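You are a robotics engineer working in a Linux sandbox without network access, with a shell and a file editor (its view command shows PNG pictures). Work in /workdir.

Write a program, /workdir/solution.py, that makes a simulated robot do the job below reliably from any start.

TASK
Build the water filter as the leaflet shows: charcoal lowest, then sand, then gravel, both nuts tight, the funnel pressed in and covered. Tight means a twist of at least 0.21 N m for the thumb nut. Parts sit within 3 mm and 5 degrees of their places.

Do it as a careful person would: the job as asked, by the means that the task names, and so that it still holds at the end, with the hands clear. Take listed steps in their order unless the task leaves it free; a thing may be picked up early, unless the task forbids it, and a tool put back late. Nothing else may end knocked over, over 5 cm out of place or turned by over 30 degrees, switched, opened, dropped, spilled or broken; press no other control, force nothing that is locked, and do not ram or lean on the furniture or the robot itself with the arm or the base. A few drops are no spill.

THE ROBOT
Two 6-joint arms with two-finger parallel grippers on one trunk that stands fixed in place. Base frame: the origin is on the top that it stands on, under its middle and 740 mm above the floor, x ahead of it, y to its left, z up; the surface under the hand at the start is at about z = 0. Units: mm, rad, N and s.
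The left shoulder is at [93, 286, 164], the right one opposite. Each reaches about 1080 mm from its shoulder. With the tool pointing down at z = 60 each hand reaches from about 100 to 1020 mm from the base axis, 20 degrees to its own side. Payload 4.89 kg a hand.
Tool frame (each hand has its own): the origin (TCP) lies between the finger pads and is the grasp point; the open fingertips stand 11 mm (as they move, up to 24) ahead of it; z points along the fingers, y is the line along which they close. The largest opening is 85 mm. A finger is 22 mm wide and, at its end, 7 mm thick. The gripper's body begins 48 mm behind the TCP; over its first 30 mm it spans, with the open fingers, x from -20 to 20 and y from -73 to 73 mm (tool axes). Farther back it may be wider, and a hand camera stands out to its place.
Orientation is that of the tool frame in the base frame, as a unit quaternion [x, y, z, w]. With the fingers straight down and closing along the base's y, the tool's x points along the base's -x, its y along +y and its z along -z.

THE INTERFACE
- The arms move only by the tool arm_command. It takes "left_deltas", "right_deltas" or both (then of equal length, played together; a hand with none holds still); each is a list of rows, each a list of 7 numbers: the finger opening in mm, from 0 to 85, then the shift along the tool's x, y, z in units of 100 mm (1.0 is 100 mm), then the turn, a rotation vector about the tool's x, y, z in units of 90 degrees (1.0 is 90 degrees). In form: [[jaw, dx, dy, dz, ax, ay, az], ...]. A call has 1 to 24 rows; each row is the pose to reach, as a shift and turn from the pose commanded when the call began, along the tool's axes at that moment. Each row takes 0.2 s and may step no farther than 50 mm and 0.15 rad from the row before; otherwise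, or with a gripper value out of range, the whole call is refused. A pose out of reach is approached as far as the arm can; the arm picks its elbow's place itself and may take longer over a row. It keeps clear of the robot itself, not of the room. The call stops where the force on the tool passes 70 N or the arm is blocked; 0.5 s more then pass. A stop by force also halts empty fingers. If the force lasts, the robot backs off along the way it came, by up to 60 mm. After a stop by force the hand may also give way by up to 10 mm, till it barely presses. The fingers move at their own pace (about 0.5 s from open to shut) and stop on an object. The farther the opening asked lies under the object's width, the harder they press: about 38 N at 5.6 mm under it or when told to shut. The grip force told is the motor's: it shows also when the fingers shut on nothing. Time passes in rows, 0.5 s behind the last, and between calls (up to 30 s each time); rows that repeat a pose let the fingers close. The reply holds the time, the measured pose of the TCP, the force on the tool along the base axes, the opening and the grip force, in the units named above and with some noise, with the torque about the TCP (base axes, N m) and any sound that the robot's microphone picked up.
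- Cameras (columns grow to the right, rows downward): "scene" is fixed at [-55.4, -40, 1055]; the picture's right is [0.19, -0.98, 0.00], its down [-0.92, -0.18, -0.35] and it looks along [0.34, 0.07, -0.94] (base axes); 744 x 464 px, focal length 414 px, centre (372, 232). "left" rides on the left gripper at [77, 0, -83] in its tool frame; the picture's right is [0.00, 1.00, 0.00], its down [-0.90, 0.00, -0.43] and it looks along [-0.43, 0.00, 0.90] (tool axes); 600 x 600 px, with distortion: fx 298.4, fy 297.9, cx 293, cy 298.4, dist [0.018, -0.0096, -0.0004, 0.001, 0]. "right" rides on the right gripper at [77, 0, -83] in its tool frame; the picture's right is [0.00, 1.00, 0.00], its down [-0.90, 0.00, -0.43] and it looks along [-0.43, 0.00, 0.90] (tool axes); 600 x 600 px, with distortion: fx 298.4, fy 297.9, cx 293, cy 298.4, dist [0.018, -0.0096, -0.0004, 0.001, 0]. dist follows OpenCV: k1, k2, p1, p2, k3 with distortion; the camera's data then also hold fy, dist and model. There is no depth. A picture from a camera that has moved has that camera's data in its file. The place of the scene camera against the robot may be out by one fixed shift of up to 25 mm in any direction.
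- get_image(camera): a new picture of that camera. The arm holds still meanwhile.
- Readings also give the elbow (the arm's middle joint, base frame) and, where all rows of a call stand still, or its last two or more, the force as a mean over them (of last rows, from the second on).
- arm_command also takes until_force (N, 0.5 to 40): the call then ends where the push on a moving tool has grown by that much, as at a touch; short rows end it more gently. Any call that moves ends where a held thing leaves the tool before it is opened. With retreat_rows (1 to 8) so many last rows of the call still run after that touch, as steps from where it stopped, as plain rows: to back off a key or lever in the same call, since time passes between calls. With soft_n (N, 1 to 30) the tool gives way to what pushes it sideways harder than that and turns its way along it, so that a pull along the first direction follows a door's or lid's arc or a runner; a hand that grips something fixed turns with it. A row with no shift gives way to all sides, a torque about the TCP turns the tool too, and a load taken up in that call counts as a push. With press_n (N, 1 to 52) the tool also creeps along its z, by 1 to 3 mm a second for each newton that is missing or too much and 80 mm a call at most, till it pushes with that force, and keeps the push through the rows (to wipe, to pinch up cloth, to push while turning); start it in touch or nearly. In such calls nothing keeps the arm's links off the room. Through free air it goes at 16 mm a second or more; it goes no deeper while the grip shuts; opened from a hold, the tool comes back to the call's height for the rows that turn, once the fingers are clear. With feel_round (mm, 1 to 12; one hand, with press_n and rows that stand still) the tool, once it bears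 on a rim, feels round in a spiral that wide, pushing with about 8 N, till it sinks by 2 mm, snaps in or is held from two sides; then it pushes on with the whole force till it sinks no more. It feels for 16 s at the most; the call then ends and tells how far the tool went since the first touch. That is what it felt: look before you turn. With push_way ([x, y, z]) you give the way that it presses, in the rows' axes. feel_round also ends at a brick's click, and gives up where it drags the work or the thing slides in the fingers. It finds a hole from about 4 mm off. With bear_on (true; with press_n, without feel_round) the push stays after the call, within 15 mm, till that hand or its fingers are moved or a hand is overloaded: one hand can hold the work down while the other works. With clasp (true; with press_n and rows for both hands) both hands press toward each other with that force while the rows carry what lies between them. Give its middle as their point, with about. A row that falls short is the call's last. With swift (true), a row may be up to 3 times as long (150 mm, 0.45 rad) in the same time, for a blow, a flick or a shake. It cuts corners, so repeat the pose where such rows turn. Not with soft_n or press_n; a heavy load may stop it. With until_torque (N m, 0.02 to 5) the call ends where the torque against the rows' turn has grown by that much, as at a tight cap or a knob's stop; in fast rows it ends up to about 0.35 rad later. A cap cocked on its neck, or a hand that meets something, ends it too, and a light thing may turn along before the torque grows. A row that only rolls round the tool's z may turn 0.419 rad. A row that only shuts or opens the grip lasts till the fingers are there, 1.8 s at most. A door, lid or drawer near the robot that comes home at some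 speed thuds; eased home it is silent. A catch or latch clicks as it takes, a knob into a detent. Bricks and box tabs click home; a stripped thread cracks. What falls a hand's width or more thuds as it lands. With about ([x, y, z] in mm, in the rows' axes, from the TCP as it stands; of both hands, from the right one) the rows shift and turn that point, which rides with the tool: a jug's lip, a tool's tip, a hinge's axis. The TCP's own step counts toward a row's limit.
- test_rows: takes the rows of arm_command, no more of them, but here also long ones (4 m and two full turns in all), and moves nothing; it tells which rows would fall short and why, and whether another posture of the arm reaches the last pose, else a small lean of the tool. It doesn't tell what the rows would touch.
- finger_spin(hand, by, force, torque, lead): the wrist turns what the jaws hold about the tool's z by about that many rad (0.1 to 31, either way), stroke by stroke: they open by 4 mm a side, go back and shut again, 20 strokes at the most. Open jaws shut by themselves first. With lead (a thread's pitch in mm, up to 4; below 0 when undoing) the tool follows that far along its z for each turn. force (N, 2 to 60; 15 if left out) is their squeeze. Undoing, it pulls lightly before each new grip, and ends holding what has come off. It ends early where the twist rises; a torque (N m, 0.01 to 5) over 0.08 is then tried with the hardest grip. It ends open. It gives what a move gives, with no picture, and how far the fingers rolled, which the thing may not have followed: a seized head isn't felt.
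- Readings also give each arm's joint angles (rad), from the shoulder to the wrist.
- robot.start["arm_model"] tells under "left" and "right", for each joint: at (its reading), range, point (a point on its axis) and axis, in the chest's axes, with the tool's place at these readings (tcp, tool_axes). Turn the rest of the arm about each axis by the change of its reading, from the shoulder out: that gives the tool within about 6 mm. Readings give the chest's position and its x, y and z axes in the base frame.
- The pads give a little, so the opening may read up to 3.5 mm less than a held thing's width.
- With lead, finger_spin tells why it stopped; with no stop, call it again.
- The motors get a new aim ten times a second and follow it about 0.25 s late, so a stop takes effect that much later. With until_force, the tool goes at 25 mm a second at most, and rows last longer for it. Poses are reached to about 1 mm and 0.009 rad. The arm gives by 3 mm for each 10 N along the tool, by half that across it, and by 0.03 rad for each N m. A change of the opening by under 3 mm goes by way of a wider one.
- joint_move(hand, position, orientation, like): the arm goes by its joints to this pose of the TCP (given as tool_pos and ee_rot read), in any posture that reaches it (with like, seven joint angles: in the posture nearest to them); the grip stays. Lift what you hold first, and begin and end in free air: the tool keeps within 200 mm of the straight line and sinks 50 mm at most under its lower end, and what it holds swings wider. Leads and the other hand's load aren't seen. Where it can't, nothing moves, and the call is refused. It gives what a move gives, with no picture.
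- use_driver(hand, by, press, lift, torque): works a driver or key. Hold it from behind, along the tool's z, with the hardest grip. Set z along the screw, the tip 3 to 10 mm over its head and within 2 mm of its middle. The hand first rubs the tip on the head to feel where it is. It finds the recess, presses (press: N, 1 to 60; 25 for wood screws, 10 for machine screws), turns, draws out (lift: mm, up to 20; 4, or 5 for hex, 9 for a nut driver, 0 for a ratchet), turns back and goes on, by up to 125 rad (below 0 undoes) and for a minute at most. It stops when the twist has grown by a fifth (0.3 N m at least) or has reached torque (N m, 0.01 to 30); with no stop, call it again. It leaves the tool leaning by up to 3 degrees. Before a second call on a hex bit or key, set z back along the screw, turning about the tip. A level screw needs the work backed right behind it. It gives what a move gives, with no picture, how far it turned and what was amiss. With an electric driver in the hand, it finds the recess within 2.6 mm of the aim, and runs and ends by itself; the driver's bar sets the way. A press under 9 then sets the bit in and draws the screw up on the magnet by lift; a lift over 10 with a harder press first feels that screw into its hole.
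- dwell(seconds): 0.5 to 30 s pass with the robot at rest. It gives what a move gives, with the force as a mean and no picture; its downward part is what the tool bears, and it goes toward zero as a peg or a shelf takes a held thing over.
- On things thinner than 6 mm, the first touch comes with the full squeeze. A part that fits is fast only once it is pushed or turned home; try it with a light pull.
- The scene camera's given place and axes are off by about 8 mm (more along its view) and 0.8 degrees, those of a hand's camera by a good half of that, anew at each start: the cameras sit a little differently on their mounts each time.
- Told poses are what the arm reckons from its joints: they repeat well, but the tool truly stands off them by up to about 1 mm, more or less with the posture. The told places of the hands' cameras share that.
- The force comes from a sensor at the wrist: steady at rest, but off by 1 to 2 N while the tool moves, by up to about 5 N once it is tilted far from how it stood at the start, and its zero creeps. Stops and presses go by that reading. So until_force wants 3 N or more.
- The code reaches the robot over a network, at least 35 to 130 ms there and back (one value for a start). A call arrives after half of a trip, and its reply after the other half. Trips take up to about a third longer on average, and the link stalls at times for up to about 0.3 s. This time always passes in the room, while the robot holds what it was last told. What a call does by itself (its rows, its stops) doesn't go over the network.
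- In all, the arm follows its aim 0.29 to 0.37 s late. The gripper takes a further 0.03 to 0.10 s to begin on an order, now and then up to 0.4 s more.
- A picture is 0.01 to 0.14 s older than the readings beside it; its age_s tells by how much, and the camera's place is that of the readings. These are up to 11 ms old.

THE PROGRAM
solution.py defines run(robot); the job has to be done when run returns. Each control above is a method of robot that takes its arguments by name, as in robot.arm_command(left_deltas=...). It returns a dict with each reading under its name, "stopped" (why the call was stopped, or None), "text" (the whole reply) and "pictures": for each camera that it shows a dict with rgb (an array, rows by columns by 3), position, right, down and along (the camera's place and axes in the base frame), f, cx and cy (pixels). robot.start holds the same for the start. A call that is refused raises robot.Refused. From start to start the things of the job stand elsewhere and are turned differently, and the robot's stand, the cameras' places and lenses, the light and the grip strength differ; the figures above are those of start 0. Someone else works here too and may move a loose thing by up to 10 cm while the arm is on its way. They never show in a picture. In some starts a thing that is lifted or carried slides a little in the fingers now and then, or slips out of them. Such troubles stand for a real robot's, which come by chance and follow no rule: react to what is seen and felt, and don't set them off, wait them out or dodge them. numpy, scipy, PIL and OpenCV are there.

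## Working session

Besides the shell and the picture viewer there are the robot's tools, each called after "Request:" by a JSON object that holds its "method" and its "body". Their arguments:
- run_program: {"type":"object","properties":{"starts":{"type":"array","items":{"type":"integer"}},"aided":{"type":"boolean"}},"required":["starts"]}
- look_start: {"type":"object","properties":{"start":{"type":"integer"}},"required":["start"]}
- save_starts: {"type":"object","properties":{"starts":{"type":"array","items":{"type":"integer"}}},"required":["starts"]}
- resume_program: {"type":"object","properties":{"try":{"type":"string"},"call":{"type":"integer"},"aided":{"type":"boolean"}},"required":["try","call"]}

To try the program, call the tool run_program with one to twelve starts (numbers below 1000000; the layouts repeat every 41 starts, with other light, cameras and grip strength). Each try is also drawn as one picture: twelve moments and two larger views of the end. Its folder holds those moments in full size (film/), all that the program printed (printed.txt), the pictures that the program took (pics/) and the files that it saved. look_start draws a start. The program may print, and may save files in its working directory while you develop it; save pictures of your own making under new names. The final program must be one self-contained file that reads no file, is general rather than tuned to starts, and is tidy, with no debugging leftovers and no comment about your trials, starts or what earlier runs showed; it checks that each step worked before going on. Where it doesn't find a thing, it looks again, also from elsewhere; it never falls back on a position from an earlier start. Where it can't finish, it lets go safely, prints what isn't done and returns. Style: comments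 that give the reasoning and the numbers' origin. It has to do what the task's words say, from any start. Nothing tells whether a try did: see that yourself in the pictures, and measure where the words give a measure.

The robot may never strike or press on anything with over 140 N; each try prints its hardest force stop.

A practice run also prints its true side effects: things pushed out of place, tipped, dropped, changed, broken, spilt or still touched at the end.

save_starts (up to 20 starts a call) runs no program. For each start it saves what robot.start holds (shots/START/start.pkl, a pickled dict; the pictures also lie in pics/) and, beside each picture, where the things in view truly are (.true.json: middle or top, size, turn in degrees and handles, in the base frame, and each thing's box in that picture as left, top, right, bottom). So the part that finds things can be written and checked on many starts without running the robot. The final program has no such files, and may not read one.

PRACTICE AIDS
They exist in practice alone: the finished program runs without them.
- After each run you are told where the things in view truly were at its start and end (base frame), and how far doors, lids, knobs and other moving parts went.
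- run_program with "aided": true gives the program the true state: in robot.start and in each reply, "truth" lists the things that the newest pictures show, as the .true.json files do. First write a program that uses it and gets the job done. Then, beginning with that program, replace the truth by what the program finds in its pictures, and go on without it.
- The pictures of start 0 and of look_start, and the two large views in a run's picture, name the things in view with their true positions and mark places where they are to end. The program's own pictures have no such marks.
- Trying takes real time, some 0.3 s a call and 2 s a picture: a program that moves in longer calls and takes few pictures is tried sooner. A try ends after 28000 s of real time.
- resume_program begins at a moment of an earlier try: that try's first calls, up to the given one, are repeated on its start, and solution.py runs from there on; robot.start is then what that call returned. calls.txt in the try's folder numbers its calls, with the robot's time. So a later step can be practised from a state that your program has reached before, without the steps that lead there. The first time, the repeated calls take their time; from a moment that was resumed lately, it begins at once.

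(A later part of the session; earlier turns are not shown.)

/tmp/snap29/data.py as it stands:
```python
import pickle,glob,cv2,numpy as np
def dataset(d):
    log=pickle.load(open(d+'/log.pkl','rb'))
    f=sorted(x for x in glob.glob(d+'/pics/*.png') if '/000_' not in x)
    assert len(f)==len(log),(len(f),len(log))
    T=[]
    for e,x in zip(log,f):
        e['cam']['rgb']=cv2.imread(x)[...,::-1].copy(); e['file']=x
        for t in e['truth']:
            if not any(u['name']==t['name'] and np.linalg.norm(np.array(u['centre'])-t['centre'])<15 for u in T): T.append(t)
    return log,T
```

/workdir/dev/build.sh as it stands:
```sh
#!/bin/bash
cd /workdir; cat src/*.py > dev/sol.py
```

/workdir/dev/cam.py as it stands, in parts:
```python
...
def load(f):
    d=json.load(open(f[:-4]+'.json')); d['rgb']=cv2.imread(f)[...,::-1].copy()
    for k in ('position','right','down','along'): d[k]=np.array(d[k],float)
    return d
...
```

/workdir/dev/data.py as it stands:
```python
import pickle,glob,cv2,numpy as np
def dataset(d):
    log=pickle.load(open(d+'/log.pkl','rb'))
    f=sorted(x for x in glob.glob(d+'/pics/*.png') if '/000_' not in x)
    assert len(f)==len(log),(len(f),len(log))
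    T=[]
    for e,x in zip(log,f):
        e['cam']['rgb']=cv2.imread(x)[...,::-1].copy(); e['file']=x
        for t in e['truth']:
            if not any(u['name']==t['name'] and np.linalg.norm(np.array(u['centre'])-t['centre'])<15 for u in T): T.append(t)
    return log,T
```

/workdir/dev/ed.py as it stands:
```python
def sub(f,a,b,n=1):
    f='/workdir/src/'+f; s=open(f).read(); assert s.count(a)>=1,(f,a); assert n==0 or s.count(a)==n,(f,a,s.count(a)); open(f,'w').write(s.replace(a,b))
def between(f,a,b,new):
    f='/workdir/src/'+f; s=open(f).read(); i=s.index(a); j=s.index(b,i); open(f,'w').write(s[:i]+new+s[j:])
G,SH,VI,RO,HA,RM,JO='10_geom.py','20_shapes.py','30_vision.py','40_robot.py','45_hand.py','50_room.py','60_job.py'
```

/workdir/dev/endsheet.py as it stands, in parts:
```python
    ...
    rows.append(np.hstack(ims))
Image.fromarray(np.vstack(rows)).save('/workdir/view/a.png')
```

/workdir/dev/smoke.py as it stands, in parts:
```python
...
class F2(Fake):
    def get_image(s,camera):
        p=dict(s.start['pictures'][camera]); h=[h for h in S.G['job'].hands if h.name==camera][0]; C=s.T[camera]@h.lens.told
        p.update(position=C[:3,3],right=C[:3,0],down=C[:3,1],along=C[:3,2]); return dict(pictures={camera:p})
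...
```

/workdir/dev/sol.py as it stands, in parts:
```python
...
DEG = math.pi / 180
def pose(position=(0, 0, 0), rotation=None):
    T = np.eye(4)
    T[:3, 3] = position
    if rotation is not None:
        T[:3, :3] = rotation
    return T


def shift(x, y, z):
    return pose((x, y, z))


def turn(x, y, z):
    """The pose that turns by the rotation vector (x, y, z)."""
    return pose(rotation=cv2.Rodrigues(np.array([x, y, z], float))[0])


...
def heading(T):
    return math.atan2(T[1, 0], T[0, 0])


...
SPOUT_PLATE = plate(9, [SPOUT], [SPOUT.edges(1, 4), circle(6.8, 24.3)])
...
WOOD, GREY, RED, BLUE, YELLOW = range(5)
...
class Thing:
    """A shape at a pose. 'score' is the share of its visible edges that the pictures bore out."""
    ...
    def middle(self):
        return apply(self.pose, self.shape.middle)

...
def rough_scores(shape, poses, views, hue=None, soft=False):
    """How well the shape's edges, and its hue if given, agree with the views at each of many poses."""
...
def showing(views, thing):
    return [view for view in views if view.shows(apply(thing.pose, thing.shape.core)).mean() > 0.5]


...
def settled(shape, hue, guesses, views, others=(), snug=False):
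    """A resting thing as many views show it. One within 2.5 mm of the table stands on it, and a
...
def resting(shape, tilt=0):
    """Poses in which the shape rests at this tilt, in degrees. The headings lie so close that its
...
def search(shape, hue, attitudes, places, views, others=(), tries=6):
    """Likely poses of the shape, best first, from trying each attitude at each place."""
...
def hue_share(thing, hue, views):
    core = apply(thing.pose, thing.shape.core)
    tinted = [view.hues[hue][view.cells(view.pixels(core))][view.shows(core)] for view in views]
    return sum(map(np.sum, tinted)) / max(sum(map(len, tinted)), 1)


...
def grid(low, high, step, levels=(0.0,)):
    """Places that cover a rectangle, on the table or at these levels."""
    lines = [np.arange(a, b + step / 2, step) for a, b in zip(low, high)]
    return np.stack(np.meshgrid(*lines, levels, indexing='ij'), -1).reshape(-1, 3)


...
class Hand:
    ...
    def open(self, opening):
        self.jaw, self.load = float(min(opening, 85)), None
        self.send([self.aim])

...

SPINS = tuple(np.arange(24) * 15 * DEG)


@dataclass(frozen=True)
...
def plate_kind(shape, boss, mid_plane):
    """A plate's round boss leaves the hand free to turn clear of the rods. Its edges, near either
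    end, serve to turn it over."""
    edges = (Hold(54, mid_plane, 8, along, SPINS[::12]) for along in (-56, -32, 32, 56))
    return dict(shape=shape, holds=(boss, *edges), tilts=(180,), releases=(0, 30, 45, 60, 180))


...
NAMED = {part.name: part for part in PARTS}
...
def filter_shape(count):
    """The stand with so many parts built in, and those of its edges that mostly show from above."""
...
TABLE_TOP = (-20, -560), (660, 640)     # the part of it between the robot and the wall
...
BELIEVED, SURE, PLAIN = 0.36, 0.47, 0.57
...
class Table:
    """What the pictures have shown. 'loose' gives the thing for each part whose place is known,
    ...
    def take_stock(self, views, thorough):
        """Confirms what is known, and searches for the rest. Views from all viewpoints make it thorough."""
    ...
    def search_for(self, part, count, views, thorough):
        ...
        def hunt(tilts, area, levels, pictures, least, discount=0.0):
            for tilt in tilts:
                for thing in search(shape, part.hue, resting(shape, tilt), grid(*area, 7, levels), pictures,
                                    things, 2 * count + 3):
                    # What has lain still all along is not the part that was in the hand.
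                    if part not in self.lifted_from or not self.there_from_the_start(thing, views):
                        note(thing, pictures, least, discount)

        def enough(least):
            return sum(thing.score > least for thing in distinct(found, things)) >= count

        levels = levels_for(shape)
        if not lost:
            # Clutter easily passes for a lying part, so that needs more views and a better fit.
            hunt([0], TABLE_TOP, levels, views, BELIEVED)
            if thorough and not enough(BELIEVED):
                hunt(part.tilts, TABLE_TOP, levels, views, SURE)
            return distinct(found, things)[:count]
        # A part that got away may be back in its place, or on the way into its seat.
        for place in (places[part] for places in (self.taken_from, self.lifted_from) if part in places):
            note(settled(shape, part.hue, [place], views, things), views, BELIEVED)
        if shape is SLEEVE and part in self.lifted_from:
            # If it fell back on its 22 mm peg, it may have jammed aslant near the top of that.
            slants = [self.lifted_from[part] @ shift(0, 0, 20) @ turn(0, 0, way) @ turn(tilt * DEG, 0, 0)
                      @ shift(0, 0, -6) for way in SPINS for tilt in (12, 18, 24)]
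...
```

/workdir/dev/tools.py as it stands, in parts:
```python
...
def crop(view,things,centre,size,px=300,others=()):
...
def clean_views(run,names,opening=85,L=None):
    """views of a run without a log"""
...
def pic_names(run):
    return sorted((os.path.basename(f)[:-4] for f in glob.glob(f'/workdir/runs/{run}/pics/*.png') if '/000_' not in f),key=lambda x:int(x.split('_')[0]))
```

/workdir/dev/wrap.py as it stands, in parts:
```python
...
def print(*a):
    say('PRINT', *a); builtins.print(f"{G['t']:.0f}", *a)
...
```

```bash
cd /workdir/dev; export OMP_NUM_THREADS=1; cat > t70.py <<'EOF'
from tools import *
from PIL import Image
run='035_start104'; names=pic_names(run); print(names)
V,L=clean_views(run,names)
ims=[crop(v,[],(124,183,18),260,250) for v in V[:20]]
for im,n in zip(ims,names): cv2.putText(im,n,(4,14),0,0.5,(255,255,0),1)
Image.fromarray(np.vstack([np.hstack(ims[k:k+5]) for k in (0,5,10,15)])).save('/workdir/view/a.png')
EOF
python3 t70.py
```

```text
['013_left', '018_left', '023_left', '027_left', '032_left', '037_left', '049_right', '054_right', '059_right', '063_right', '068_right', '073_right', '081_right', '092_right', '098_right', '105_right', '111_right', '117_right', '121_right', '126_right', '130_right', '135_right', '139_right', '150_left', '154_left', '159_left', '163_left', '167_left', '172_left', '177_left', '181_left', '186_left', '190_left', '195_left', '200_left', '209_right', '213_right', '218_right', '222_right', '227_right', '231_right', '236_right', '240_right', '244_right', '248_right', '253_right', '257_right', '267_left', '271_left', '275_left', '279_left', '283_left', '288_left', '293_left', '297_left', '301_left', '305_left', '311_left', '315_left', '324_right', '328_right', '332_right', '336_right', '341_right', '346_right']/workdir/dev/tools.py:26: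 RuntimeWarning: invalid value encountered in divide
  im=(255*np.clip(im/np.percentile(im,99.5),0,1)**0.8).astype(np.uint8)
/workdir/dev/tools.py:26: RuntimeWarning: invalid value encountered in cast
  im=(255*np.clip(im/np.percentile(im,99.5),0,1)**0.8).astype(np.uint8)
```

View /workdir/view/a.png

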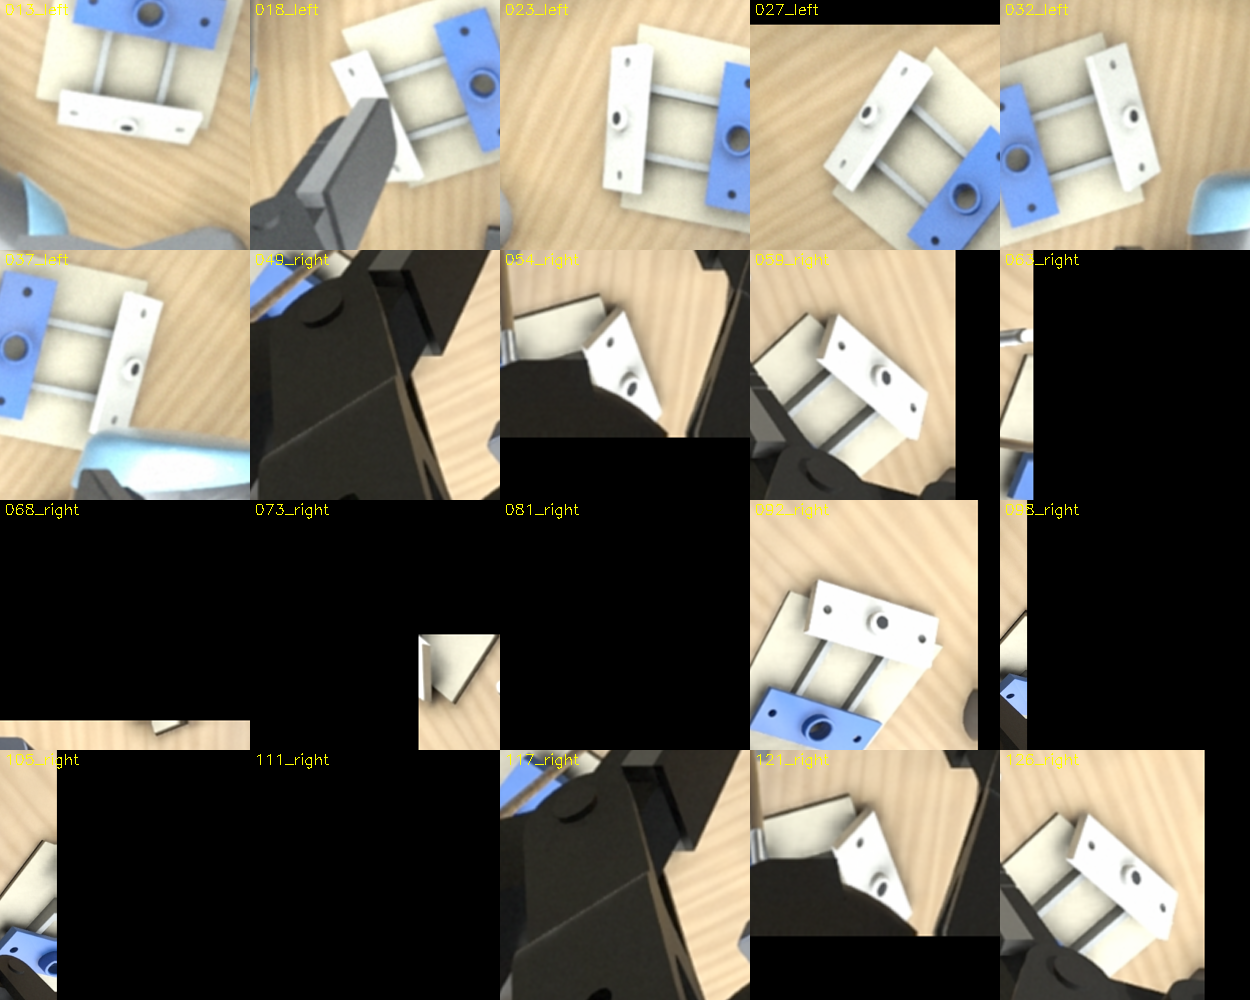

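```bash
cd /workdir/dev; export OMP_NUM_THREADS=1; sed -n 130,452p ../src/30_vision.py
```

```text
class Thing:
    """A shape at a pose. 'score' is the share of its visible edges that the pictures bore out."""

    def __init__(self, shape, where, score=0.0):
        self.shape, self.pose, self.score = shape, where, score

    @property
    def middle(self):
        return apply(self.pose, self.shape.middle)

    @property
    def tilt(self):
        return angle_between(self.pose[:3, 2], UP)

    @cached_property
    def skin(self):
        return apply(self.pose, self.shape.skin)

    def distance(self, points):
        return self.shape.distance(apply(inverse(self.pose), points))


def rough_scores(shape, poses, views, hue=None, soft=False):
    """How well the shape's edges, and its hue if given, agree with the views at each of many poses."""
    stride = max(1, (len(shape.edges) + 2 * len(shape.flanks)) // (50 if soft else 120))
    total, count = np.zeros((2, len(poses)))
    for view, first in itertools.product(views, range(0, len(poses), 4000)):
        placed = (inverse(view.camera) @ poses[first:first + 4000]).astype(np.float32)
        rotations, origins = placed[:, :3, :3].transpose(0, 2, 1), placed[:, None, :3, 3]
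        share = shown = np.ones(len(placed), bool)
        if hue is not None:
            cells = view.cells(view.lens.pixels(shape.core @ rotations + origins))
            clear = view.clear[cells]
            shown = clear.mean(1) > 0.6
            share = (view.hues[hue][cells] & clear).sum(1) / np.maximum(clear.sum(1), 1)
        count[first:first + 4000] += shown
        worth = np.flatnonzero(shown & (share > 0.3))
        rotations, origins = rotations[worth], origins[worth]
        points, tangents, facing = shape.outline(-(rotations @ origins.transpose(0, 2, 1))[..., 0], stride)
        points, tangents = points @ rotations + origins, tangents @ rotations
        run = tangents[..., :2] * points[..., 2:] - points[..., :2] * tangents[..., 2:]
        run = run[..., 0] + 1j * run[..., 1]
        cells = view.cells(view.lens.pixels(points))
        agree = -((view.soft if soft else view.sharp)[cells] * run.conj() / (run + 1e-6)).real
        counted = facing & view.clear[cells]
        agree = (agree * counted).sum(1) / np.maximum(counted.sum(1), 0.7 * facing.sum(1) + 1)
        total[first + worth] += agree * np.minimum(share[worth] + 0.3, 1)
    # The extra half view keeps a place that few views show from winning by luck.
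    return total / (count + 0.5)


def visible_edges(thing, view, others):
    """The thing's edge points and tangents, in its own frame, that nothing hides in this view."""
    eye = view.camera[:3, 3]
    points, tangents, seen = (v[0] for v in thing.shape.outline(apply(inverse(thing.pose), eye)[None]))
    world = apply(thing.pose, points)
    pixels = view.pixels(world)
    seen = seen & ((pixels > 5) & (pixels < np.subtract(view.lens.size, 6))).all(1)
    for cover in (thing, Thing(gripper(view.opening), view.tool), *others):
        back = inverse(cover.pose)
        seen[seen] = ~cover.shape.hides(apply(back, world[seen]), apply(back, eye))
    return points[seen], tangents[seen]


def match_edges(where, points, tangents, view, span):
    """For each edge point: the direction across the edge in the picture, how many pixels that way
    the picture's edge lies, and how clear it is."""
    to_camera = inverse(view.camera) @ where
    p, t = apply(to_camera, points), tangents @ to_camera[:3, :3].T
    along = unit(t[:, :2] * p[:, 2:] - p[:, :2] * t[:, 2:])
    across = along[:, ::-1] * (1, -1)
    steps = np.arange(-span - 1, span + 1.01, 0.5)
    line = view.lens.pixels(p)[:, None] + across[:, None] * steps[:, None]
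    strips = [cv2.remap(view.rgb, (line + along[:, None] * side).astype(np.float32), None,
                        cv2.INTER_LINEAR, borderMode=cv2.BORDER_REPLICATE) for side in (-1, 0, 1)]
    profile = sum(strips) / 3
    slope = norm(profile[:, 2:] - profile[:, :-2]) / math.sqrt(3)
    sideways = norm(strips[2] - strips[0])[:, 2:-2] / (2 * math.sqrt(3))
    before, here, after = slope[:, :-2], slope[:, 1:-1], slope[:, 2:]
    contrast = np.maximum(here - sideways, 0) / (profile[:, 2:-2].mean(2) + 30)
    clearness = contrast ** 2 / (contrast ** 2 + 0.035 ** 2) * ((here >= before) & (here > after))
    best = (clearness * np.exp(-(steps[2:-2] / span) ** 2)).argmax(1)
    pick = np.arange(len(p)), best
    bend = np.minimum(before[pick] + after[pick] - 2 * here[pick], -1e-3)
    offset = steps[2:-2][best] + np.clip(0.25 * (before[pick] - after[pick]) / bend, -0.25, 0.25)
    return across, offset, clearness[pick]


def edge_motion(where, points, across, view):
    """How many pixels each point moves across its edge with a twist of the thing."""
    to_camera = inverse(view.camera) @ where
    p = apply(to_camera, points)
    pull = across * view.lens.focal / p[:, 2:]
    pull = np.column_stack([pull, -(pull * p[:, :2]).sum(1) / p[:, 2]]) @ to_camera[:3, :3]
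    return np.hstack([pull, np.cross(points, pull)])


def fit(thing, views, slack, others=(), spans=(3, 2, 1.5), frame=None):
    """The thing moved onto the pictures' edges. slack is how far it may plausibly be off, as a
    twist of the frame (the base's axes at its middle, if none is given); spans are the widths of
    the search, in pixels, round by round. others may hide it."""
    where = frame = pose(thing.middle) if frame is None else frame
    stiffness = 1 / (np.square(slack) + 1e-10)
    ride, edges = inverse(frame) @ thing.pose, []
    for view in views:
        points, tangents = visible_edges(thing, view, others)
        if len(points) >= 15:
            edges.append((view, apply(ride, points), tangents @ ride[:3, :3].T))
    agreement = []
    for span in np.repeat(spans, 3):
        drift = inverse(frame) @ where
        H, g = np.diag(stiffness), -stiffness * np.append(drift[:3, 3], rotvec(drift))
        agreement = []
        for view, points, tangents in edges:
            across, offset, clearness = match_edges(where, points, tangents, view, span)
            J = edge_motion(where, points, across, view)
            # Neighbouring points err alike, so a view counts for 30 measurements at most.
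            weight = 2 * clearness / (1 + (offset / (0.4 * span)) ** 2) * min(30 / len(points), 1)
            H, g = H + J.T @ (J * weight[:, None]), g + J.T @ (weight * offset)
            # A few edge points agree by chance, so a scrap of the thing counts for less.
            agreement.append(np.sum(clearness * np.exp(-(offset / 1.2) ** 2)) / (len(points) + 8))
        where = where @ twist(np.linalg.solve(H, g))
    # An arm or an unknown thing may hide it in some views, so the worst third does not count.
    best = sorted(agreement)[len(agreement) // 3:]
    return Thing(thing.shape, where @ ride, float(np.mean(best)) if best else 0.0)


def locate(shape, guesses, views, slack, others=(), hue=None, frame=None):
    """The thing as the views show it near these guessed poses: rounds of ever smaller random
    twists bring it within the few pixels from which a fit takes hold."""
    poses, dice = np.array(guesses), np.random.default_rng(0)
    pivot = pose(apply(poses[0], shape.middle)) if frame is None else frame
    count = max(400, 2400 // max(len(views), 1))
    for scale in (1.0, 0.8, 0.6, 0.45, 0.3, 0.2):
        steps = pivot @ twists(dice.normal(size=(count, 6)) * slack * scale) @ inverse(pivot)
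        poses = np.concatenate([poses, steps @ poses[dice.integers(len(poses), size=count)]])
        poses = poses[np.argsort(-rough_scores(shape, poses, views, hue, soft=scale > 0.7))[:12]]
    return fit(Thing(shape, poses[0]), views, np.multiply(slack, 0.5), others, frame=frame)


def showing(views, thing):
    return [view for view in views if view.shows(apply(thing.pose, thing.shape.core)).mean() > 0.5]


def leeway(thing):
    """How far a coarse guess at a resting thing may be off. Plates often lean on the parts holder;
    a round thing rests at the tilt that its shape sets, and pictures show a small change only faintly."""
    if SOLE in thing.shape.solids:
        return 4, 4, 0, 0, 0, 0.04
    if thing.shape.period:
        return 4, 4, 4, 0.15, 0.15, 0.05
    return 4, 4, 2, 0, 0, 0.12 * math.sin(thing.tilt)


def settled(shape, hue, guesses, views, others=(), snug=False):
    """A resting thing as many views show it. One within 2.5 mm of the table stands on it, and a
    snug one can't be far from the first guess."""
    guess = Thing(shape, guesses[0])
    views = showing(views, guess)
    thing = (fit(guess, views, (1, 1, 1, 0, 0, 0), others) if snug
             else locate(shape, guesses, views, leeway(guess), others, hue))
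    lowest = thing.skin[:, 2].min()
    if lowest < 2.5:
        thing = fit(Thing(shape, shift(0, 0, -lowest) @ thing.pose), views, (2, 2, 0, 0, 0, 0), others, (2, 1.5))
    thing = right_way_round(thing, views)
    thing.score *= min(hue_share(thing, hue, views) + 0.4, 1)
    return thing


# Two parts have the same outline from both ends. For each: its height, the radii at which its
# ends are read, and a ratio of brightness that only its upper end exceeds. A cup's flat foot varies
# by some 10 % and its mouth by 30 % or more; the nipple's mesh is under half as bright as the spout.
TWO_FACED = {CUP: (52, (6, 13, 20), 1.22), SPOUT_PLATE: (26, (2, 4, 19), 1.6)}


def turned_over(thing, height):
    return Thing(thing.shape, thing.pose @ shift(0, 0, height) @ turn(math.pi, 0, 0), thing.score)


def right_way_round(thing, views):
    """Settles which end is up, for the parts whose outline leaves that open."""
    if thing.shape is TOP_PLATE:
        # To leave out a collar that is there costs the fit little; to put in one that isn't, 0.16.
        return max(thing, turned_over(thing, SLAB), key=lambda way: (
            fit(way, views, (1, 1, 1, 0.01, 0.01, 0.01)).score + 0.08 * (way.tilt < 90 * DEG)))
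    if thing.shape is NUT:
        # With the wrong end up, its wheel fits a little to one side, but some 0.15 less well.
        flipped = locate(NUT, [turned_over(thing, 15).pose], views, (3, 3, 0, 0, 0, 0))
        return flipped if flipped.score > thing.score + 0.04 else thing
    if thing.shape not in TWO_FACED:
        return thing
    (height, radii, ratio), votes = TWO_FACED[thing.shape], 0
    for view, (z, way) in itertools.product(views, ((height, 1), (0, -1))):
        disc = apply(thing.pose, np.concatenate([circle(radius, z)[:, 0] for radius in radii]))
        if way * unit(view.camera[:3, 3] - disc.mean(0)) @ thing.pose[:3, 2] > 0.3 and view.shows(disc).all():
            dark, bright = np.percentile(view.colours(disc).mean(1) + 10, (15, 85))
            votes += way if bright > ratio * dark else -way
    return turned_over(thing, height) if votes < 0 else thing


def grounded(shape, attitude):
    """The shift that sets the shape on the table in this attitude, its middle over the origin."""
    x, y, _ = apply(attitude, shape.middle)
    return shift(-x, -y, -apply(attitude, shape.skin)[:, 2].min())


def resting(shape, tilt=0):
    """Poses in which the shape rests at this tilt, in degrees. The headings lie so close that its
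    ends move 9 mm from one to the next."""
    tipped = grounded(shape, turn(tilt * DEG, 0, 0)) @ turn(tilt * DEG, 0, 0)
    period = shape.period if tilt % 180 == 0 else 2 * math.pi
    count = max(1, math.ceil(period * shape.reach / 9))
    return np.array([turn(0, 0, period * k / count) @ tipped for k in range(count)])


def search(shape, hue, attitudes, places, views, others=(), tries=6):
    """Likely poses of the shape, best first, from trying each attitude at each place."""
    middles = places + UP * np.mean(attitudes[:, 2, :3] @ shape.core.mean(0) + attitudes[:, 2, 3])
    shown, matched = np.zeros((2, len(places)))
    for view in views:
        near_hue = cv2.dilate(view.hues[hue].astype(np.uint8), np.ones((25, 25), np.uint8))
        shown += view.shows(middles)
        matched += view.shows(middles) * near_hue[view.cells(view.pixels(middles))]
    places = places[matched > 0.55 * shown]
    poses = np.tile(attitudes.astype(np.float32), (len(places), 1, 1, 1))
    poses[..., :3, 3] += places[:, None]
    poses = poses.reshape(-1, 4, 4)
    scores = rough_scores(shape, poses, views, hue, soft=True)
    poses = poses[np.argsort(-scores)[:min(8000, np.sum(scores > 0.05))]].astype(float)
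    for other in others:
        cores = shape.core @ poses[:, :3, :3].transpose(0, 2, 1) + poses[:, None, :3, 3]
        poses = poses[other.distance(cores).min(1) > 0]
    found = []
    for _ in range(tries):
        if not len(poses):
            break
        middles = poses[:, :3, :3] @ shape.middle + poses[:, :3, 3]
        same = norm(middles - middles[0]) < 0.3 * shape.reach + 8
        same &= poses[:, :3, 2] @ poses[0, :3, 2] > 0.85
        if shape.period:
            same &= np.abs(poses[:, :3, 0] @ poses[0, :3, 0]) > 0.95
        found.append(settled(shape, hue, poses[same][:12], views, others))
        poses = poses[~same]
    return distinct(found, others)


def distinct(things, others=()):
    """The things, best first, without those that a better one or one of the others rules out.
    Of two round things that fit about as well, the upright one is the likelier."""
    kept = []
    for thing in sorted(things, key=lambda t: -t.score - 0.06 * (t.tilt < 45 * DEG and not t.shape.period)):
        if not any(overlap(thing, other) for other in (*kept, *others)):
            kept.append(thing)
    return kept


def hue_share(thing, hue, views):
    core = apply(thing.pose, thing.shape.core)
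    tinted = [view.hues[hue][view.cells(view.pixels(core))][view.shows(core)] for view in views]
    return sum(map(np.sum, tinted)) / max(sum(map(len, tinted)), 1)


def standing_out(thing, hue, views):
    """By how much more the hue fills the thing's outline than a band round it, from -1 to 1."""
    views, around = showing(views, thing), []
    for view in views:
        outside = view.lens.beside([thing], view.camera)
        band = outside & view.clear & ~ndimage.binary_erosion(outside, iterations=5)
        around.extend(view.hues[hue][band])
    return hue_share(thing, hue, views) - np.mean(around or [1])


def overlap(a, b):
    """Whether two things would have to pass through each other."""
    if norm(a.middle - b.middle) > a.shape.reach + b.shape.reach:
        return False
    # Thin walls can coincide without cutting each other, but no two parts share their middle.
    if norm(a.middle - b.middle) < 14 and max(a.shape.reach, b.shape.reach) < STAND.reach:
        return True
    return min(np.mean(a.distance(b.skin) > -2), np.mean(b.distance(a.skin) > -2)) < 0.97


def grid(low, high, step, levels=(0.0,)):
    """Places that cover a rectangle, on the table or at these levels."""
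    lines = [np.arange(a, b + step / 2, step) for a, b in zip(low, high)]
    return np.stack(np.meshgrid(*lines, levels, indexing='ij'), -1).reshape(-1, 3)


def calibrate(marks, views):
    """Moves each camera's mount, and the marks, till all views agree. A mark is a thing, its hue
    and its slack: how far it may be off, as a twist about its middle. Returns them as moved."""
    lenses = list({view.lens: None for view in views})
    sightings = []
    for (k, (thing, hue, slack)), view in itertools.product(enumerate(marks), views):
        if view.shows(apply(thing.pose, thing.shape.core)).mean() < 0.9:
            continue
        # The given mounts are off by some 5 mm and half a degree: up to 14 mm on the table.
        poses = np.array([pose(p) @ thing.pose for p in grid((-14, -14), (14, 14), 2)])
        guess = poses[rough_scores(thing.shape, poses, [view], hue).argmax()]
        seen = fit(Thing(thing.shape, guess), [view], np.maximum(slack, (3, 3, 2, 0.01, 0.01, 0)))
        if seen.score > (0.33 if thing.shape is STAND else 0.45):
            points, tangents = visible_edges(seen, view, ())
            across, offset, clearness = match_edges(seen.pose, points, tangents, view, 1.5)
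            aim = (view.pixels(apply(seen.pose, points)) * across).sum(1) + offset
            sightings.append((k, view, points, across, aim, np.sqrt(clearness * min(30 / len(points), 1))))

    def unpack(x):
        """The unknowns are scaled so that 1 is a usual error for each."""
        moves = x.reshape(-1, 6)
        for lens, move in zip(lenses, moves):
            lens.mount = lens.told @ twist(move * (3, 3, 4, 0.007, 0.007, 0.007))
        return [pose(thing.middle) @ twist(move * slack) @ pose(-thing.middle) @ thing.pose
                for (thing, _, slack), move in zip(marks, moves[len(lenses):])]

    def errors(x):
        """An edge is found to half a pixel; arcsinh keeps a wrong one from counting for much more."""
        poses = unpack(x)
        return np.concatenate([x] + [
            weight * np.arcsinh(2 * ((view.pixels(apply(poses[k], points)) * across).sum(1) - aim))
            for k, view, points, across, aim, weight in sightings])

    best = least_squares(errors, np.zeros(6 * (len(lenses) + len(marks))), max_nfev=30).x
    return [(Thing(thing.shape, where), *rest) for (thing, *rest), where in zip(marks, unpack(best))]
```

```bash
cd /workdir/dev; export OMP_NUM_THREADS=1; cat > t71.py <<'EOF'
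from tools import *
import sol
np.set_printoptions(precision=2,suppress=True,linewidth=200)
run='035_start104'; names=pic_names(run)
V,L=clean_views(run,names)
tb=Table(); tb.take_stock(V[:12],False)
for p,t in tb.loose.items(): print(p.name,t.middle.round(),round(t.score,2),round(t.tilt/DEG), round(heading(t.pose)/DEG))
pickle.dump(({k:l.mount for k,l in L.items()},{p.name:(t.pose,t.score) for p,t in tb.loose.items()},tb.stand.pose),open('/tmp/s104.pkl','wb'))
EOF
python3 t71.py
```

```text
sand [ 136. -107.   21.] 0.71 0 0
top plate [237. 223.  25.] 0.72 0 108
funnel [ 334. -174.   26.] 0.75 0 0
first nut [ 63. -94.   8.] 0.71 0 0
second nut [ 505. -273.    8.] 0.71 0 0
charcoal [ 152. -253.   21.] 0.76 0 0
gravel [392. -31.  21.] 0.64 0 0
spout plate [ 476. -138.   13.] 0.4 13 89
first sleeve [291. 315.  59.] 0.51 0 0
second sleeve [307. 267.  59.] 0.46 0 0
lid [ 377. -303.   14.] 0.79 0 0
cup [ 293. -271.   26.] 0.76 0 0
```

```bash
cd /workdir/dev; export OMP_NUM_THREADS=1; sed -n 1,128p ../src/30_vision.py; cat > t72.py <<'EOF'
from tools import *
import sol
np.set_printoptions(precision=2,suppress=True,linewidth=200)
run='035_start104'; names=pic_names(run)
V,L=clean_views(run,names); m,loose,stand=pickle.load(open('/tmp/s104.pkl','rb'))
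for k in L: L[k].mount=m[k]
S=V[:12]; sh=SPOUT_PLATE
others=[Thing(NAMED[n].shape,P) for n,(P,s) in loose.items() if n in ('sand','top plate','funnel','first nut','second nut','charcoal','gravel')]+[Thing(filter_shape(0),stand)]
for tilt in (-30,-20,20,30,0):
    g=shift(124,183,18)@turn(0,0,111*DEG)@turn(tilt*DEG,0,0)@pose(-sh.middle)
    t=settled(sh,GREY,[g],S,others); print(tilt,t.middle,round(t.score,2),round(t.tilt/DEG),hue_share(t,GREY,showing(S,t)), rough_scores(sh,np.array([g,t.pose]),S,GREY,True))
_s=sol.settled
def st(*a,**k):
    t=_s(*a,**k); g=Thing(a[0],a[2][0]); print('  ',g.middle,round(heading(g.pose)/DEG),rough_scores(sh,a[2][:1],S,GREY,True),'->',t.middle,round(t.score,2),round(t.tilt/DEG)); return t
sol.settled=st
search(sh,GREY,resting(sh,0),grid(*TABLE_TOP,7,(0,12)),S,others,12)
EOF
python3 t72.py
```

```text
# ---------------------------------------------------------------------------------------------
# Vision: a shape's edges are projected into the hand cameras' pictures and laid on their edges.
# ---------------------------------------------------------------------------------------------

# Tints are log(red / green) and log(blue / green), which shadows leave alone. These are the
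# parts' tints less that of the wooden table, so that a camera's colour cast drops out.
WOOD, GREY, RED, BLUE, YELLOW = range(5)
TINTS = np.array([(0, 0), (-0.16, 0.23), (0.9, 0.15), (-0.45, 0.7), (-0.03, -0.24)], np.float32)


def tint(rgb):
    level = np.log(rgb + 8)
    return level[..., ::2] - level[..., 1:2]


def camera_pose(picture):
    axes = np.stack([picture['right'], picture['down'], picture['along']], 1)
    return pose(picture['position'], Rotation.from_matrix(axes).as_matrix())


class Lens:
    """A hand camera. 'told' is its given place on the tool, 'mount' the calibrated one."""

    def __init__(self, picture, tool):
        self.told = inverse(tool) @ camera_pose(picture)
        self.focal = np.array([picture['f'], picture.get('fy', picture['f'])], np.float32)
        self.centre = np.array([picture['cx'], picture['cy']], np.float32)
        self.size = picture['rgb'].shape[1::-1]
        K = np.array([[self.focal[0], 0, self.centre[0]], [0, self.focal[1], self.centre[1]], [0, 0, 1]])
        dist = np.array(picture.get('dist', np.zeros(5)), float)
        self.maps = cv2.initUndistortRectifyMap(K, dist, None, K, self.size, cv2.CV_32FC1)
        self.mount, self.woods = self.told, []

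    def pixels(self, points):
        """Pixels of points in the camera's frame."""
        return points[..., :2] / np.maximum(points[..., 2:], 1) * self.focal + self.centre

    def beside(self, things, camera):
        """The pixels that none of the things covers, for the camera at this pose."""
        clear = np.zeros(self.size[::-1], np.uint8)
        clear[2:-2, 2:-2] = 1
        for thing in things:
            for solid in thing.shape.solids:
                points = apply(inverse(camera) @ thing.pose, solid.skin())
                points = points[points[:, 2] > 20]
                if len(points) > 2:
                    cv2.fillConvexPoly(clear, cv2.convexHull(self.pixels(points).astype(np.int32)), 0)
        return cv2.erode(clear, np.ones((7, 7), np.uint8)) > 0


class View:
    """One picture, freed of distortion, with the tool's pose when it was taken."""

    def __init__(self, lens, picture, opening):
        self.lens, self.opening = lens, round(opening)
        self.tool = camera_pose(picture) @ inverse(lens.told)
        raw = np.asarray(picture['rgb'], np.float32)
        rgb = cv2.remap(raw, *lens.maps, cv2.INTER_CUBIC, borderMode=cv2.BORDER_REPLICATE)
        self.rgb = cv2.GaussianBlur(np.clip(rgb, 0, 255), (0, 0), 0.6)
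        tints = tint(self.rgb[::6, ::6]).reshape(-1, 2)
        warm = tints[np.abs(tints[:, 0] - tints[:, 1] - 0.6) < 0.3]
        if len(warm) > 0.15 * len(tints):
            lens.woods.append(np.median(warm, 0))

    @cached_property
    def hues(self):
        """For each hue, the pixels that have it. An overexposed pixel may be of any part's hue."""
        tints = tint(cv2.GaussianBlur(self.rgb, (0, 0), 1.0)) - np.median(self.lens.woods, 0)
        nearest = np.argmin([np.square(tints - t).sum(2) for t in TINTS], 0)
        glare = self.rgb[..., 0] > 248
        return np.array([(nearest == hue) | (glare & (hue != WOOD)) for hue in range(len(TINTS))])

    def since(self, earlier, known):
        """This view with hues only where it differs from an earlier one from the same place, and
        with the known things masked. The arm comes back to a place to within a few pixels; the
        corners of a square on the table lay one picture on the other."""
        square = grid((-60, -60), (60, 60), 120) + self.camera[:3, 3] * FLAT
        warp = cv2.getPerspectiveTransform(*(view.pixels(square).astype(np.float32) for view in (earlier, self)))
        before = cv2.warpPerspective(earlier.rgb, warp, self.lens.size, borderMode=cv2.BORDER_REPLICATE)
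        now, before = np.log(self.rgb + 20), np.log(before + 20)
        now = now - np.median(now - before)
        near = np.ones((5, 5), np.uint8)
        changed = (np.maximum(now - cv2.dilate(before, near), cv2.erode(before, near) - now) > 0.06).any(2)
        news = copy.copy(self)
        news.hues = self.hues & (cv2.dilate(changed.astype(np.uint8), near) > 0)
        news.clear = self.clear & self.lens.beside(known, self.camera)
        return news

    @cached_property
    def sharp(self):
        """Edge directions as doubled angles: length 1 at a clear edge, 0 where there is none."""
        level = np.log(cv2.GaussianBlur(self.rgb, (0, 0), 0.6) + 20)
        gradient = (cv2.Sobel(level, -1, 1, 0) + 1j * cv2.Sobel(level, -1, 0, 1)) / 8
        square = (gradient ** 2).mean(2)
        parts = (square.real, square.imag, (np.abs(gradient) ** 2).mean(2))
        real, imag, power = (cv2.GaussianBlur(p, (0, 0), 0.7) for p in parts)
        # Wood grain and shadows change by under 3 % a pixel; a part's edge changes by more.
        return ((real + 1j * imag) / (power + 0.03 ** 2)).astype(np.complex64)

    @cached_property
    def soft(self):
        """The same, spread over some pixels for a coarse search."""
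        field = 1.5 * ndimage.gaussian_filter(self.sharp, 2.5)
        return field / np.maximum(np.abs(field), 1)

    @cached_property
    def clear(self):
        """The pixels that the hand itself does not cover."""
        return self.lens.beside([Thing(gripper(self.opening), self.tool)], self.camera)

    @property
    def camera(self):
        return self.tool @ self.lens.mount

    def pixels(self, points):
        return self.lens.pixels(apply(inverse(self.camera), points))

    def cells(self, pixels):
        column, row = (np.clip(pixels[..., i] + 0.5, 0, self.lens.size[i] - 1).astype(np.intp)
                       for i in (0, 1))
        return row, column

    def shows(self, points):
        return self.clear[self.cells(self.pixels(points))]

    def colours(self, points):
        return self.rgb[self.cells(self.pixels(points))]

-30 [125.06 181.72  17.73] 0.64 30 1.0 [0.47 0.51]
-20 [125.08 181.73  17.77] 0.64 30 1.0 [0.48 0.51]
20 [125.01 181.71  17.64] 0.64 30 1.0 [0.19 0.51]
30 [124.44 181.4   17.37] 0.41 12 1.0 [0.17 0.46]
0 [125.04 181.72  17.69] 0.64 30 1.0 [0.29 0.51]
   [ 477.   -112.     11.81] 87 [0.48] -> [ 480.89 -117.5    26.49] 0.39 21
   [ 470.   -140.     23.81] 87 [0.41] -> [ 476.1  -135.93   12.4 ] 0.36 9
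   [ 323.   -441.     11.81] 0 [0.39] -> [ 317.45 -444.26   14.76] 0.33 170
   [ 274.   -441.     11.81] 0 [0.38] -> [ 267.43 -444.5    12.08] 0.31 4
   [ 477.   -168.     11.81] 80 [0.37] -> [ 473.05 -170.22   34.19] 0.26 10
   [ 225.   -441.     11.81] 0 [0.36] -> [ 244.84 -444.28   12.12] 0.23 4
   [477.   126.    23.81] 87 [0.34] -> [480.8  126.58  21.24] 0.36 163
   [477.     0.    23.81] 87 [0.33] -> [476.3    2.07  24.85] 0.35 161
   [477.    35.    23.81] 87 [0.33] -> [478.29  29.83  21.34] 0.33 20
   [267.   595.    23.81] 0 [0.33] -> [257.32 600.53  22.52] 0.08 150
   [477.   -77.    11.81] 87 [0.33] -> [480.87 -78.21  29.5 ] 0.27 22
   [120.   182.    11.81] 107 [0.33] -> [125.05 181.72  17.72] 0.64 30
```

```bash
cd /workdir/dev; export OMP_NUM_THREADS=1; cat > e80.py <<'EOF'
from ed import *
sub(RM, """    return dict(shape=shape, holds=(boss, *edges), tilts=(180,), releases=(0, 30, 45, 60, 180))
""", """    return dict(shape=shape, holds=(boss, *edges), tilts=(LEANING, 180), releases=(0, 30, 45, 60, 180))
""")
sub(RM, """SPINS = tuple(np.arange(24) * 15 * DEG)
""", """SPINS = tuple(np.arange(24) * 15 * DEG)
LEANING = 25        # degrees: the tilt of a plate that has one long edge on the parts holder's rails
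""")
sub(RM, """                                    things, 2 * count + 3):""", """                                    things, 2 * count + (12 if thorough else 3)):""")
sub(RM, """            if thorough and not enough(BELIEVED):
                hunt(part.tilts""", """            if shape.period and not enough(PLAIN):
                hunt([LEANING], TABLE_TOP, (0,), views, BELIEVED)
            if thorough and not enough(BELIEVED):
                hunt(part.tilts""")
EOF
PYTHONPATH=/workdir/dev python3 e80.py; cd ..; dev/build.sh; cd dev; (time python3 t71.py | grep plate) 2>&1 | head -5 & 
cd /workdir; ls runs/035_start106/pics | grep png | tr '\n' ' ' | cut -c1-900; echo; sed -n 85,150p runs/035_start106/calls.txt | tr '\n' ';'; wait
```

```text
000_left.png 000_right.png 000_scene.png 013_left.png 018_left.png 023_left.png 027_left.png 032_left.png 037_left.png 049_right.png 054_right.png 059_right.png 063_right.png 068_right.png 073_right.png 081_right.png 092_right.png 098_right.png 105_right.png 111_right.png 125_right.png 129_right.png 134_right.png 138_right.png 142_right.png 147_right.png 158_left.png 162_left.png 166_left.png 171_left.png 175_left.png 179_left.png 188_left.png 212_left.png 216_left.png 220_left.png 225_left.png 229_left.png 233_left.png 243_right.png 247_right.png 251_right.png 256_right.png 260_right.png 264_right.png 271_right.png 282_right.png 286_right.png 296_right.png 301_right.png 310_right.png 316_right.png 323_right.png 328_right.png 338_right.png 342_right.png 349_right.png 355_right.png 364_right.png 368_right.png 376_right.png 388_left.png 399_left.png 403_left.png 416_left.png 421_left.png 4

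85 172.8 s get_image;86 174.4 s test_rows;87 175.8 s arm_command;88 179.0 s arm_command;89 180.2 s dwell;90 180.3 s get_image;91 181.6 s arm_command;92 185.2 s arm_command;93 187.7 s arm_command;94 188.8 s arm_command;95 190.0 s arm_command;96 192.9 s arm_command;97 194.1 s arm_command;98 194.6 s test_rows;99 197.0 s arm_command;100 202.8 s arm_command;101 204.0 s dwell;102 204.1 s get_image;103 204.3 s test_rows;104 208.1 s arm_command;105 209.3 s dwell;106 209.5 s get_image;107 209.7 s test_rows;108 212.9 s arm_command;109 214.1 s dwell;110 214.2 s get_image;111 214.4 s test_rows;112 217.3 s arm_command;113 218.5 s dwell;114 218.7 s get_image;115 218.9 s test_rows;116 224.1 s arm_command;117 225.3 s dwell;118 225.4 s get_image;119 225.6 s test_rows;120 228.4 s arm_command;121 229.7 s dwell;122 229.8 s get_image;123 230.1 s test_rows;124 235.7 s arm_command;125 237.5 s arm_command;126 237.7 s test_rows;127 243.3 s arm_command;128 248.6 s arm_command;129 251.0 s arm_command;130 252.2 s dwell;131 252.3 s get_image;132 252.5 s test_rows;133 256.3 s arm_command;134 257.6 s dwell;135 257.7 s get_image;136 257.9 s test_rows;137 261.1 s arm_command;138 262.3 s dwell;139 262.4 s get_image;140 262.6 s test_rows;141 265.4 s arm_command;142 266.6 s dwell;143 266.7 s get_image;144 266.9 s test_rows;145 272.2 s arm_command;146 273.4 s dwell;147 273.5 s get_image;148 273.7 s test_rows;149 276.5 s arm_command;150 277.7 s dwell;top plate [237. 223.  25.] 0.72 0 108
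spout plate [125. 182.  18.] 0.64 30 -69

real	2m2.849s
user	2m1.565s
```

View /workdir/runs/035_start106/film.png

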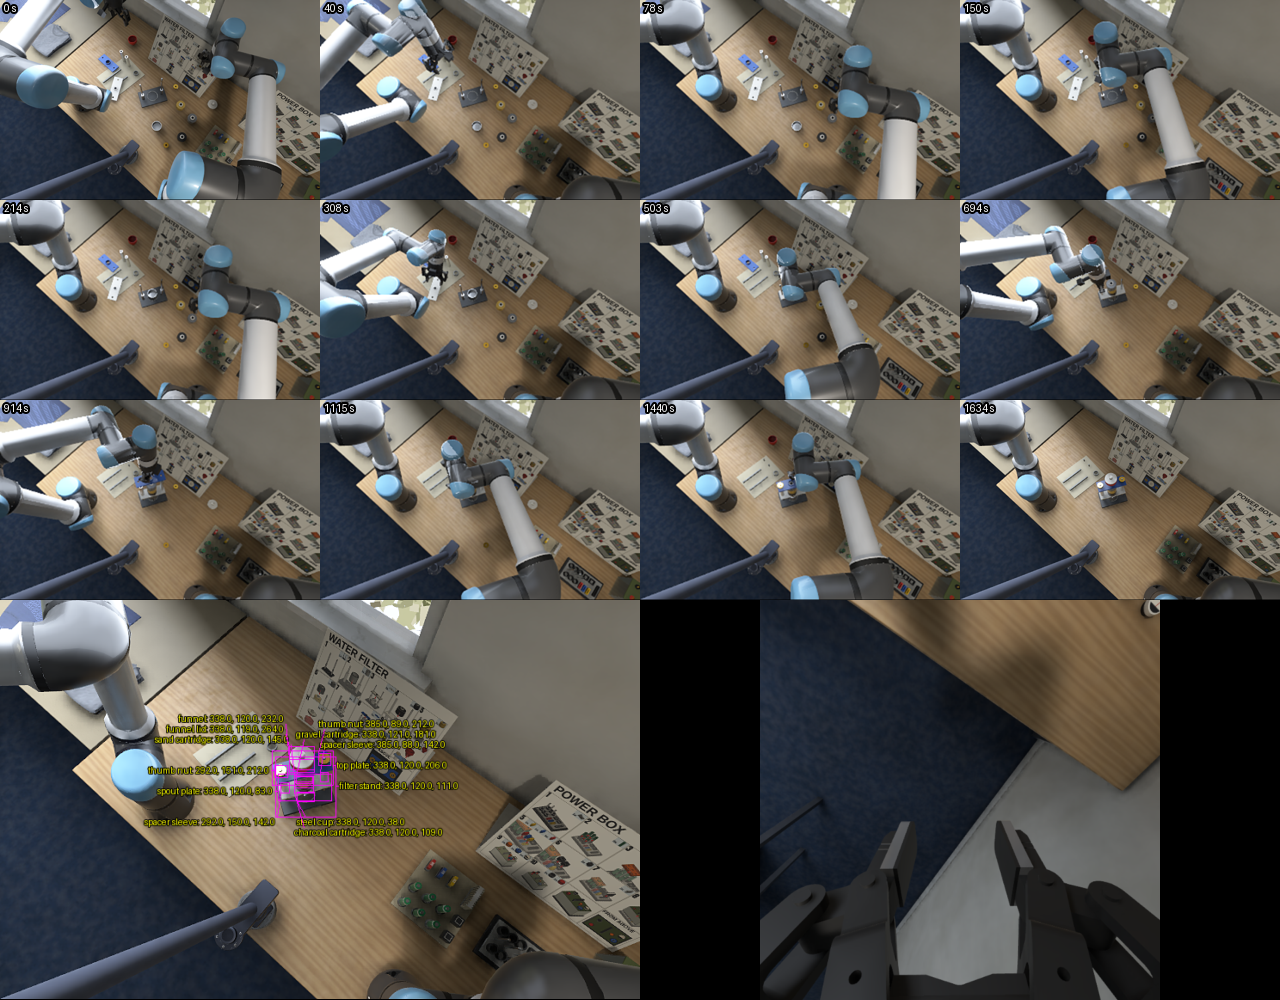

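```bash
cd /workdir; sed -n 151,185p runs/035_start106/calls.txt | tr '\n' ';'; grep -rl "leant" runs/*/printed.txt
```

```text
151 277.8 s get_image;152 292.8 s test_rows;153 294.0 s arm_command;154 299.8 s arm_command;155 305.4 s arm_command;156 307.2 s arm_command;157 308.4 s dwell;158 308.6 s get_image;159 309.8 s arm_command;160 313.4 s arm_command;161 315.5 s arm_command;162 316.5 s arm_command;163 317.7 s arm_command;164 320.1 s arm_command;165 321.8 s test_rows;166 322.6 s test_rows;167 328.2 s arm_command;168 329.3 s test_rows;169 329.8 s test_rows;170 335.0 s arm_command;171 337.4 s arm_command;172 339.1 s arm_command;173 340.3 s arm_command;174 341.9 s arm_command;175 342.6 s test_rows;176 345.4 s arm_command;177 350.7 s arm_command;178 354.1 s arm_command;179 355.4 s dwell;180 355.5 s get_image;181 355.7 s test_rows;182 359.5 s arm_command;183 360.7 s dwell;184 360.8 s get_image;185 361.0 s test_rows;runs/015_start25/printed.txt
runs/016_start25/printed.txt
runs/020_start14/printed.txt
runs/035_start106/printed.txt
```

```bash
cd /workdir; cat > solution.py <<'EOF'
def run(robot):
    print(robot.start['text'])
    robot.get_image(camera='scene'); robot.get_image(camera='left')
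EOF
```

```text
(no output)
```

Request:
{"method": "resume_program", "body": {"try": "035_start106", "call": 167}}

```text
start 106: the program ran to its end; ended at 329 s after 2 calls; force stops 0; side effects: wf lower is still touched; picture: runs/036_start106/film.png
truly, at the start (base frame, mm): filter stand middle [339.0, 121.0, 111.0], turned 147.0 degrees; steel cup middle [212.0, -19.0, 26.0], turned -147.0 degrees; spacer sleeve middle [410.0, 422.0, 59.0], turned -99.0 degrees; spacer sleeve middle [402.0, 372.0, 59.0], turned -99.0 degrees; spout plate middle [232.0, 323.0, 17.0], turned -153.0 degrees; top plate middle [332.0, 489.0, 13.0], turned 86.0 degrees; charcoal cartridge middle [256.0, -163.0, 22.0], turned 52.0 degrees; sand cartridge middle [397.0, -45.0, 22.0], turned 126.0 degrees; gravel cartridge middle [378.0, -143.0, 22.0], turned -164.0 degrees; funnel lid middle [530.0, -186.0, 14.0], turned 151.0 degrees; thumb nut middle [169.0, -122.0, 8.0], turned 21.0 degrees; thumb nut middle [478.0, 53.0, 8.0], turned 141.0 degrees; funnel middle [546.0, 468.0, 26.0], turned 24.0 degrees; leaflet middle [615.0, 105.0, 133.0], turned -91.0 degrees; parts holder middle [315.0, 365.0, 14.0], turned -99.0 degrees; red fuse middle [397.0, -290.0, 23.0], turned -90.0 degrees
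truly, at the end (base frame, mm): filter stand middle [339.0, 121.0, 111.0], turned 147.0 degrees; steel cup middle [339.0, 121.0, 38.0], turned -180.0 degrees; spout plate middle [283.0, 204.0, 302.0], turned -5.0 degrees; top plate middle [332.0, 489.0, 13.0], turned 86.0 degrees; charcoal cartridge middle [256.0, -163.0, 22.0], turned 52.0 degrees; sand cartridge middle [397.0, -45.0, 22.0], turned 126.0 degrees; gravel cartridge middle [378.0, -143.0, 22.0], turned -164.0 degrees; funnel lid middle [530.0, -186.0, 14.0], turned 151.0 degrees; thumb nut middle [169.0, -122.0, 8.0], turned 21.0 degrees; thumb nut middle [478.0, 53.0, 8.0], turned 141.0 degrees; funnel middle [546.0, 468.0, 26.0], turned 24.0 degrees; parts holder middle [315.0, 365.0, 14.0], turned -99.0 degrees; leaflet middle [615.0, 105.0, 133.0], turned -91.0 degrees
time_s: 328.2
left_tool_pos: [303.1, 191.1, 292.5]
left_ee_rot: [0.313, 0.928, 0.179, -0.088]
left_wrist_force: [0.5, -0.4, -0.7]
left_torque: [0.06, 0.01, 0.07]
left_width: 54.0
left_grasp_force: 18.9
left_joint angles: [0.569, -0.232, 0.0, 1.894, 1.395, 1.874, -0.04]
left_elbow: [-25.9, 466.9, 578.1]
right_tool_pos: [-178.8, -721.2, 476.1]
right_ee_rot: [0.964, 0.267, 0.001, 0.002]
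right_wrist_force: [0.2, -0.8, -0.2]
right_torque: [0.09, 0.04, 0.02]
right_width: 85.1
right_grasp_force: 0.0
right_joint angles: [-2.601, -0.25, 0.0, 1.449, 1.197, 1.567, 0.0]
right_elbow: [154.0, -371.8, 576.1]
left joints allow a turn about the tool's z of: [2.967, -2.967]
the left upper arm leant on something, up to 5 N
chest position: [0.2, -0.1, 164.1]
chest axes: [[1.0, 0.0, 0.0], [0.0, 1.0, 0.0], [0.0, 0.0, 1.0]]
```

```bash
cd /workdir; cp dev/sol.py solution.py; ls runs/036_start106/pics | tail; for r in 015_start25 016_start25 020_start14; do grep -a -B3 -A1 leant runs/$r/printed.txt | cut -c1-330 | head -8; done
```

```text
200_scene.json
200_scene.png
201_left.json
201_left.png
0 0 height 62 ['the left forearm leant on something, up to 9 N']
0 -40 height 41 ['the left forearm leant on something, up to 8 N']
0 40 height 53 ['the left forearm leant on something, up to 15 N']
-30 0 height 47 ['the left forearm leant on something, up to 6 N']
30 0 height 53 ['the left forearm leant on something, up to 24 N']
30 -40 height 29 ['the left forearm leant on something, up to 27 N']
30 40 height 47 ['the left forearm leant on something, up to 8 N']
-30 -40 height 23 ['the left forearm leant on something, up to 6 N']
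134 0 height 57 45 ['the left forearm leant on something, up to 21 N']
134 -35 height 57 45 ['the left forearm leant on something, up to 12 N']
134 35 height 54 45 ['the left forearm leant on something, up to 16 N']
95 0 height 57 45 ['the left forearm leant on something, up to 6 N']
170 0 height 33 45 ['the left forearm leant on something, up to 19 N']
134 0 height 57 30 ['the left forearm leant on something, up to 18 N']
134 -35 height 54 30 ['the left forearm leant on something, up to 21 N']
134 71 height 131 -45 ['stopped in row 1 (left hand): the force on the tool passed its limit at 70 N (the readings are from after the stop); the commanded pose is now the measured one']
1228 spout plate: it is not where it was
1399 spout plate: the fingers did not get hold of it
1575 spout plate: the fingers did not get hold of it
1767 spout plate: leant on something
1770 spout plate: leant on something
1912 spout plate: the fingers did not get hold of it
```

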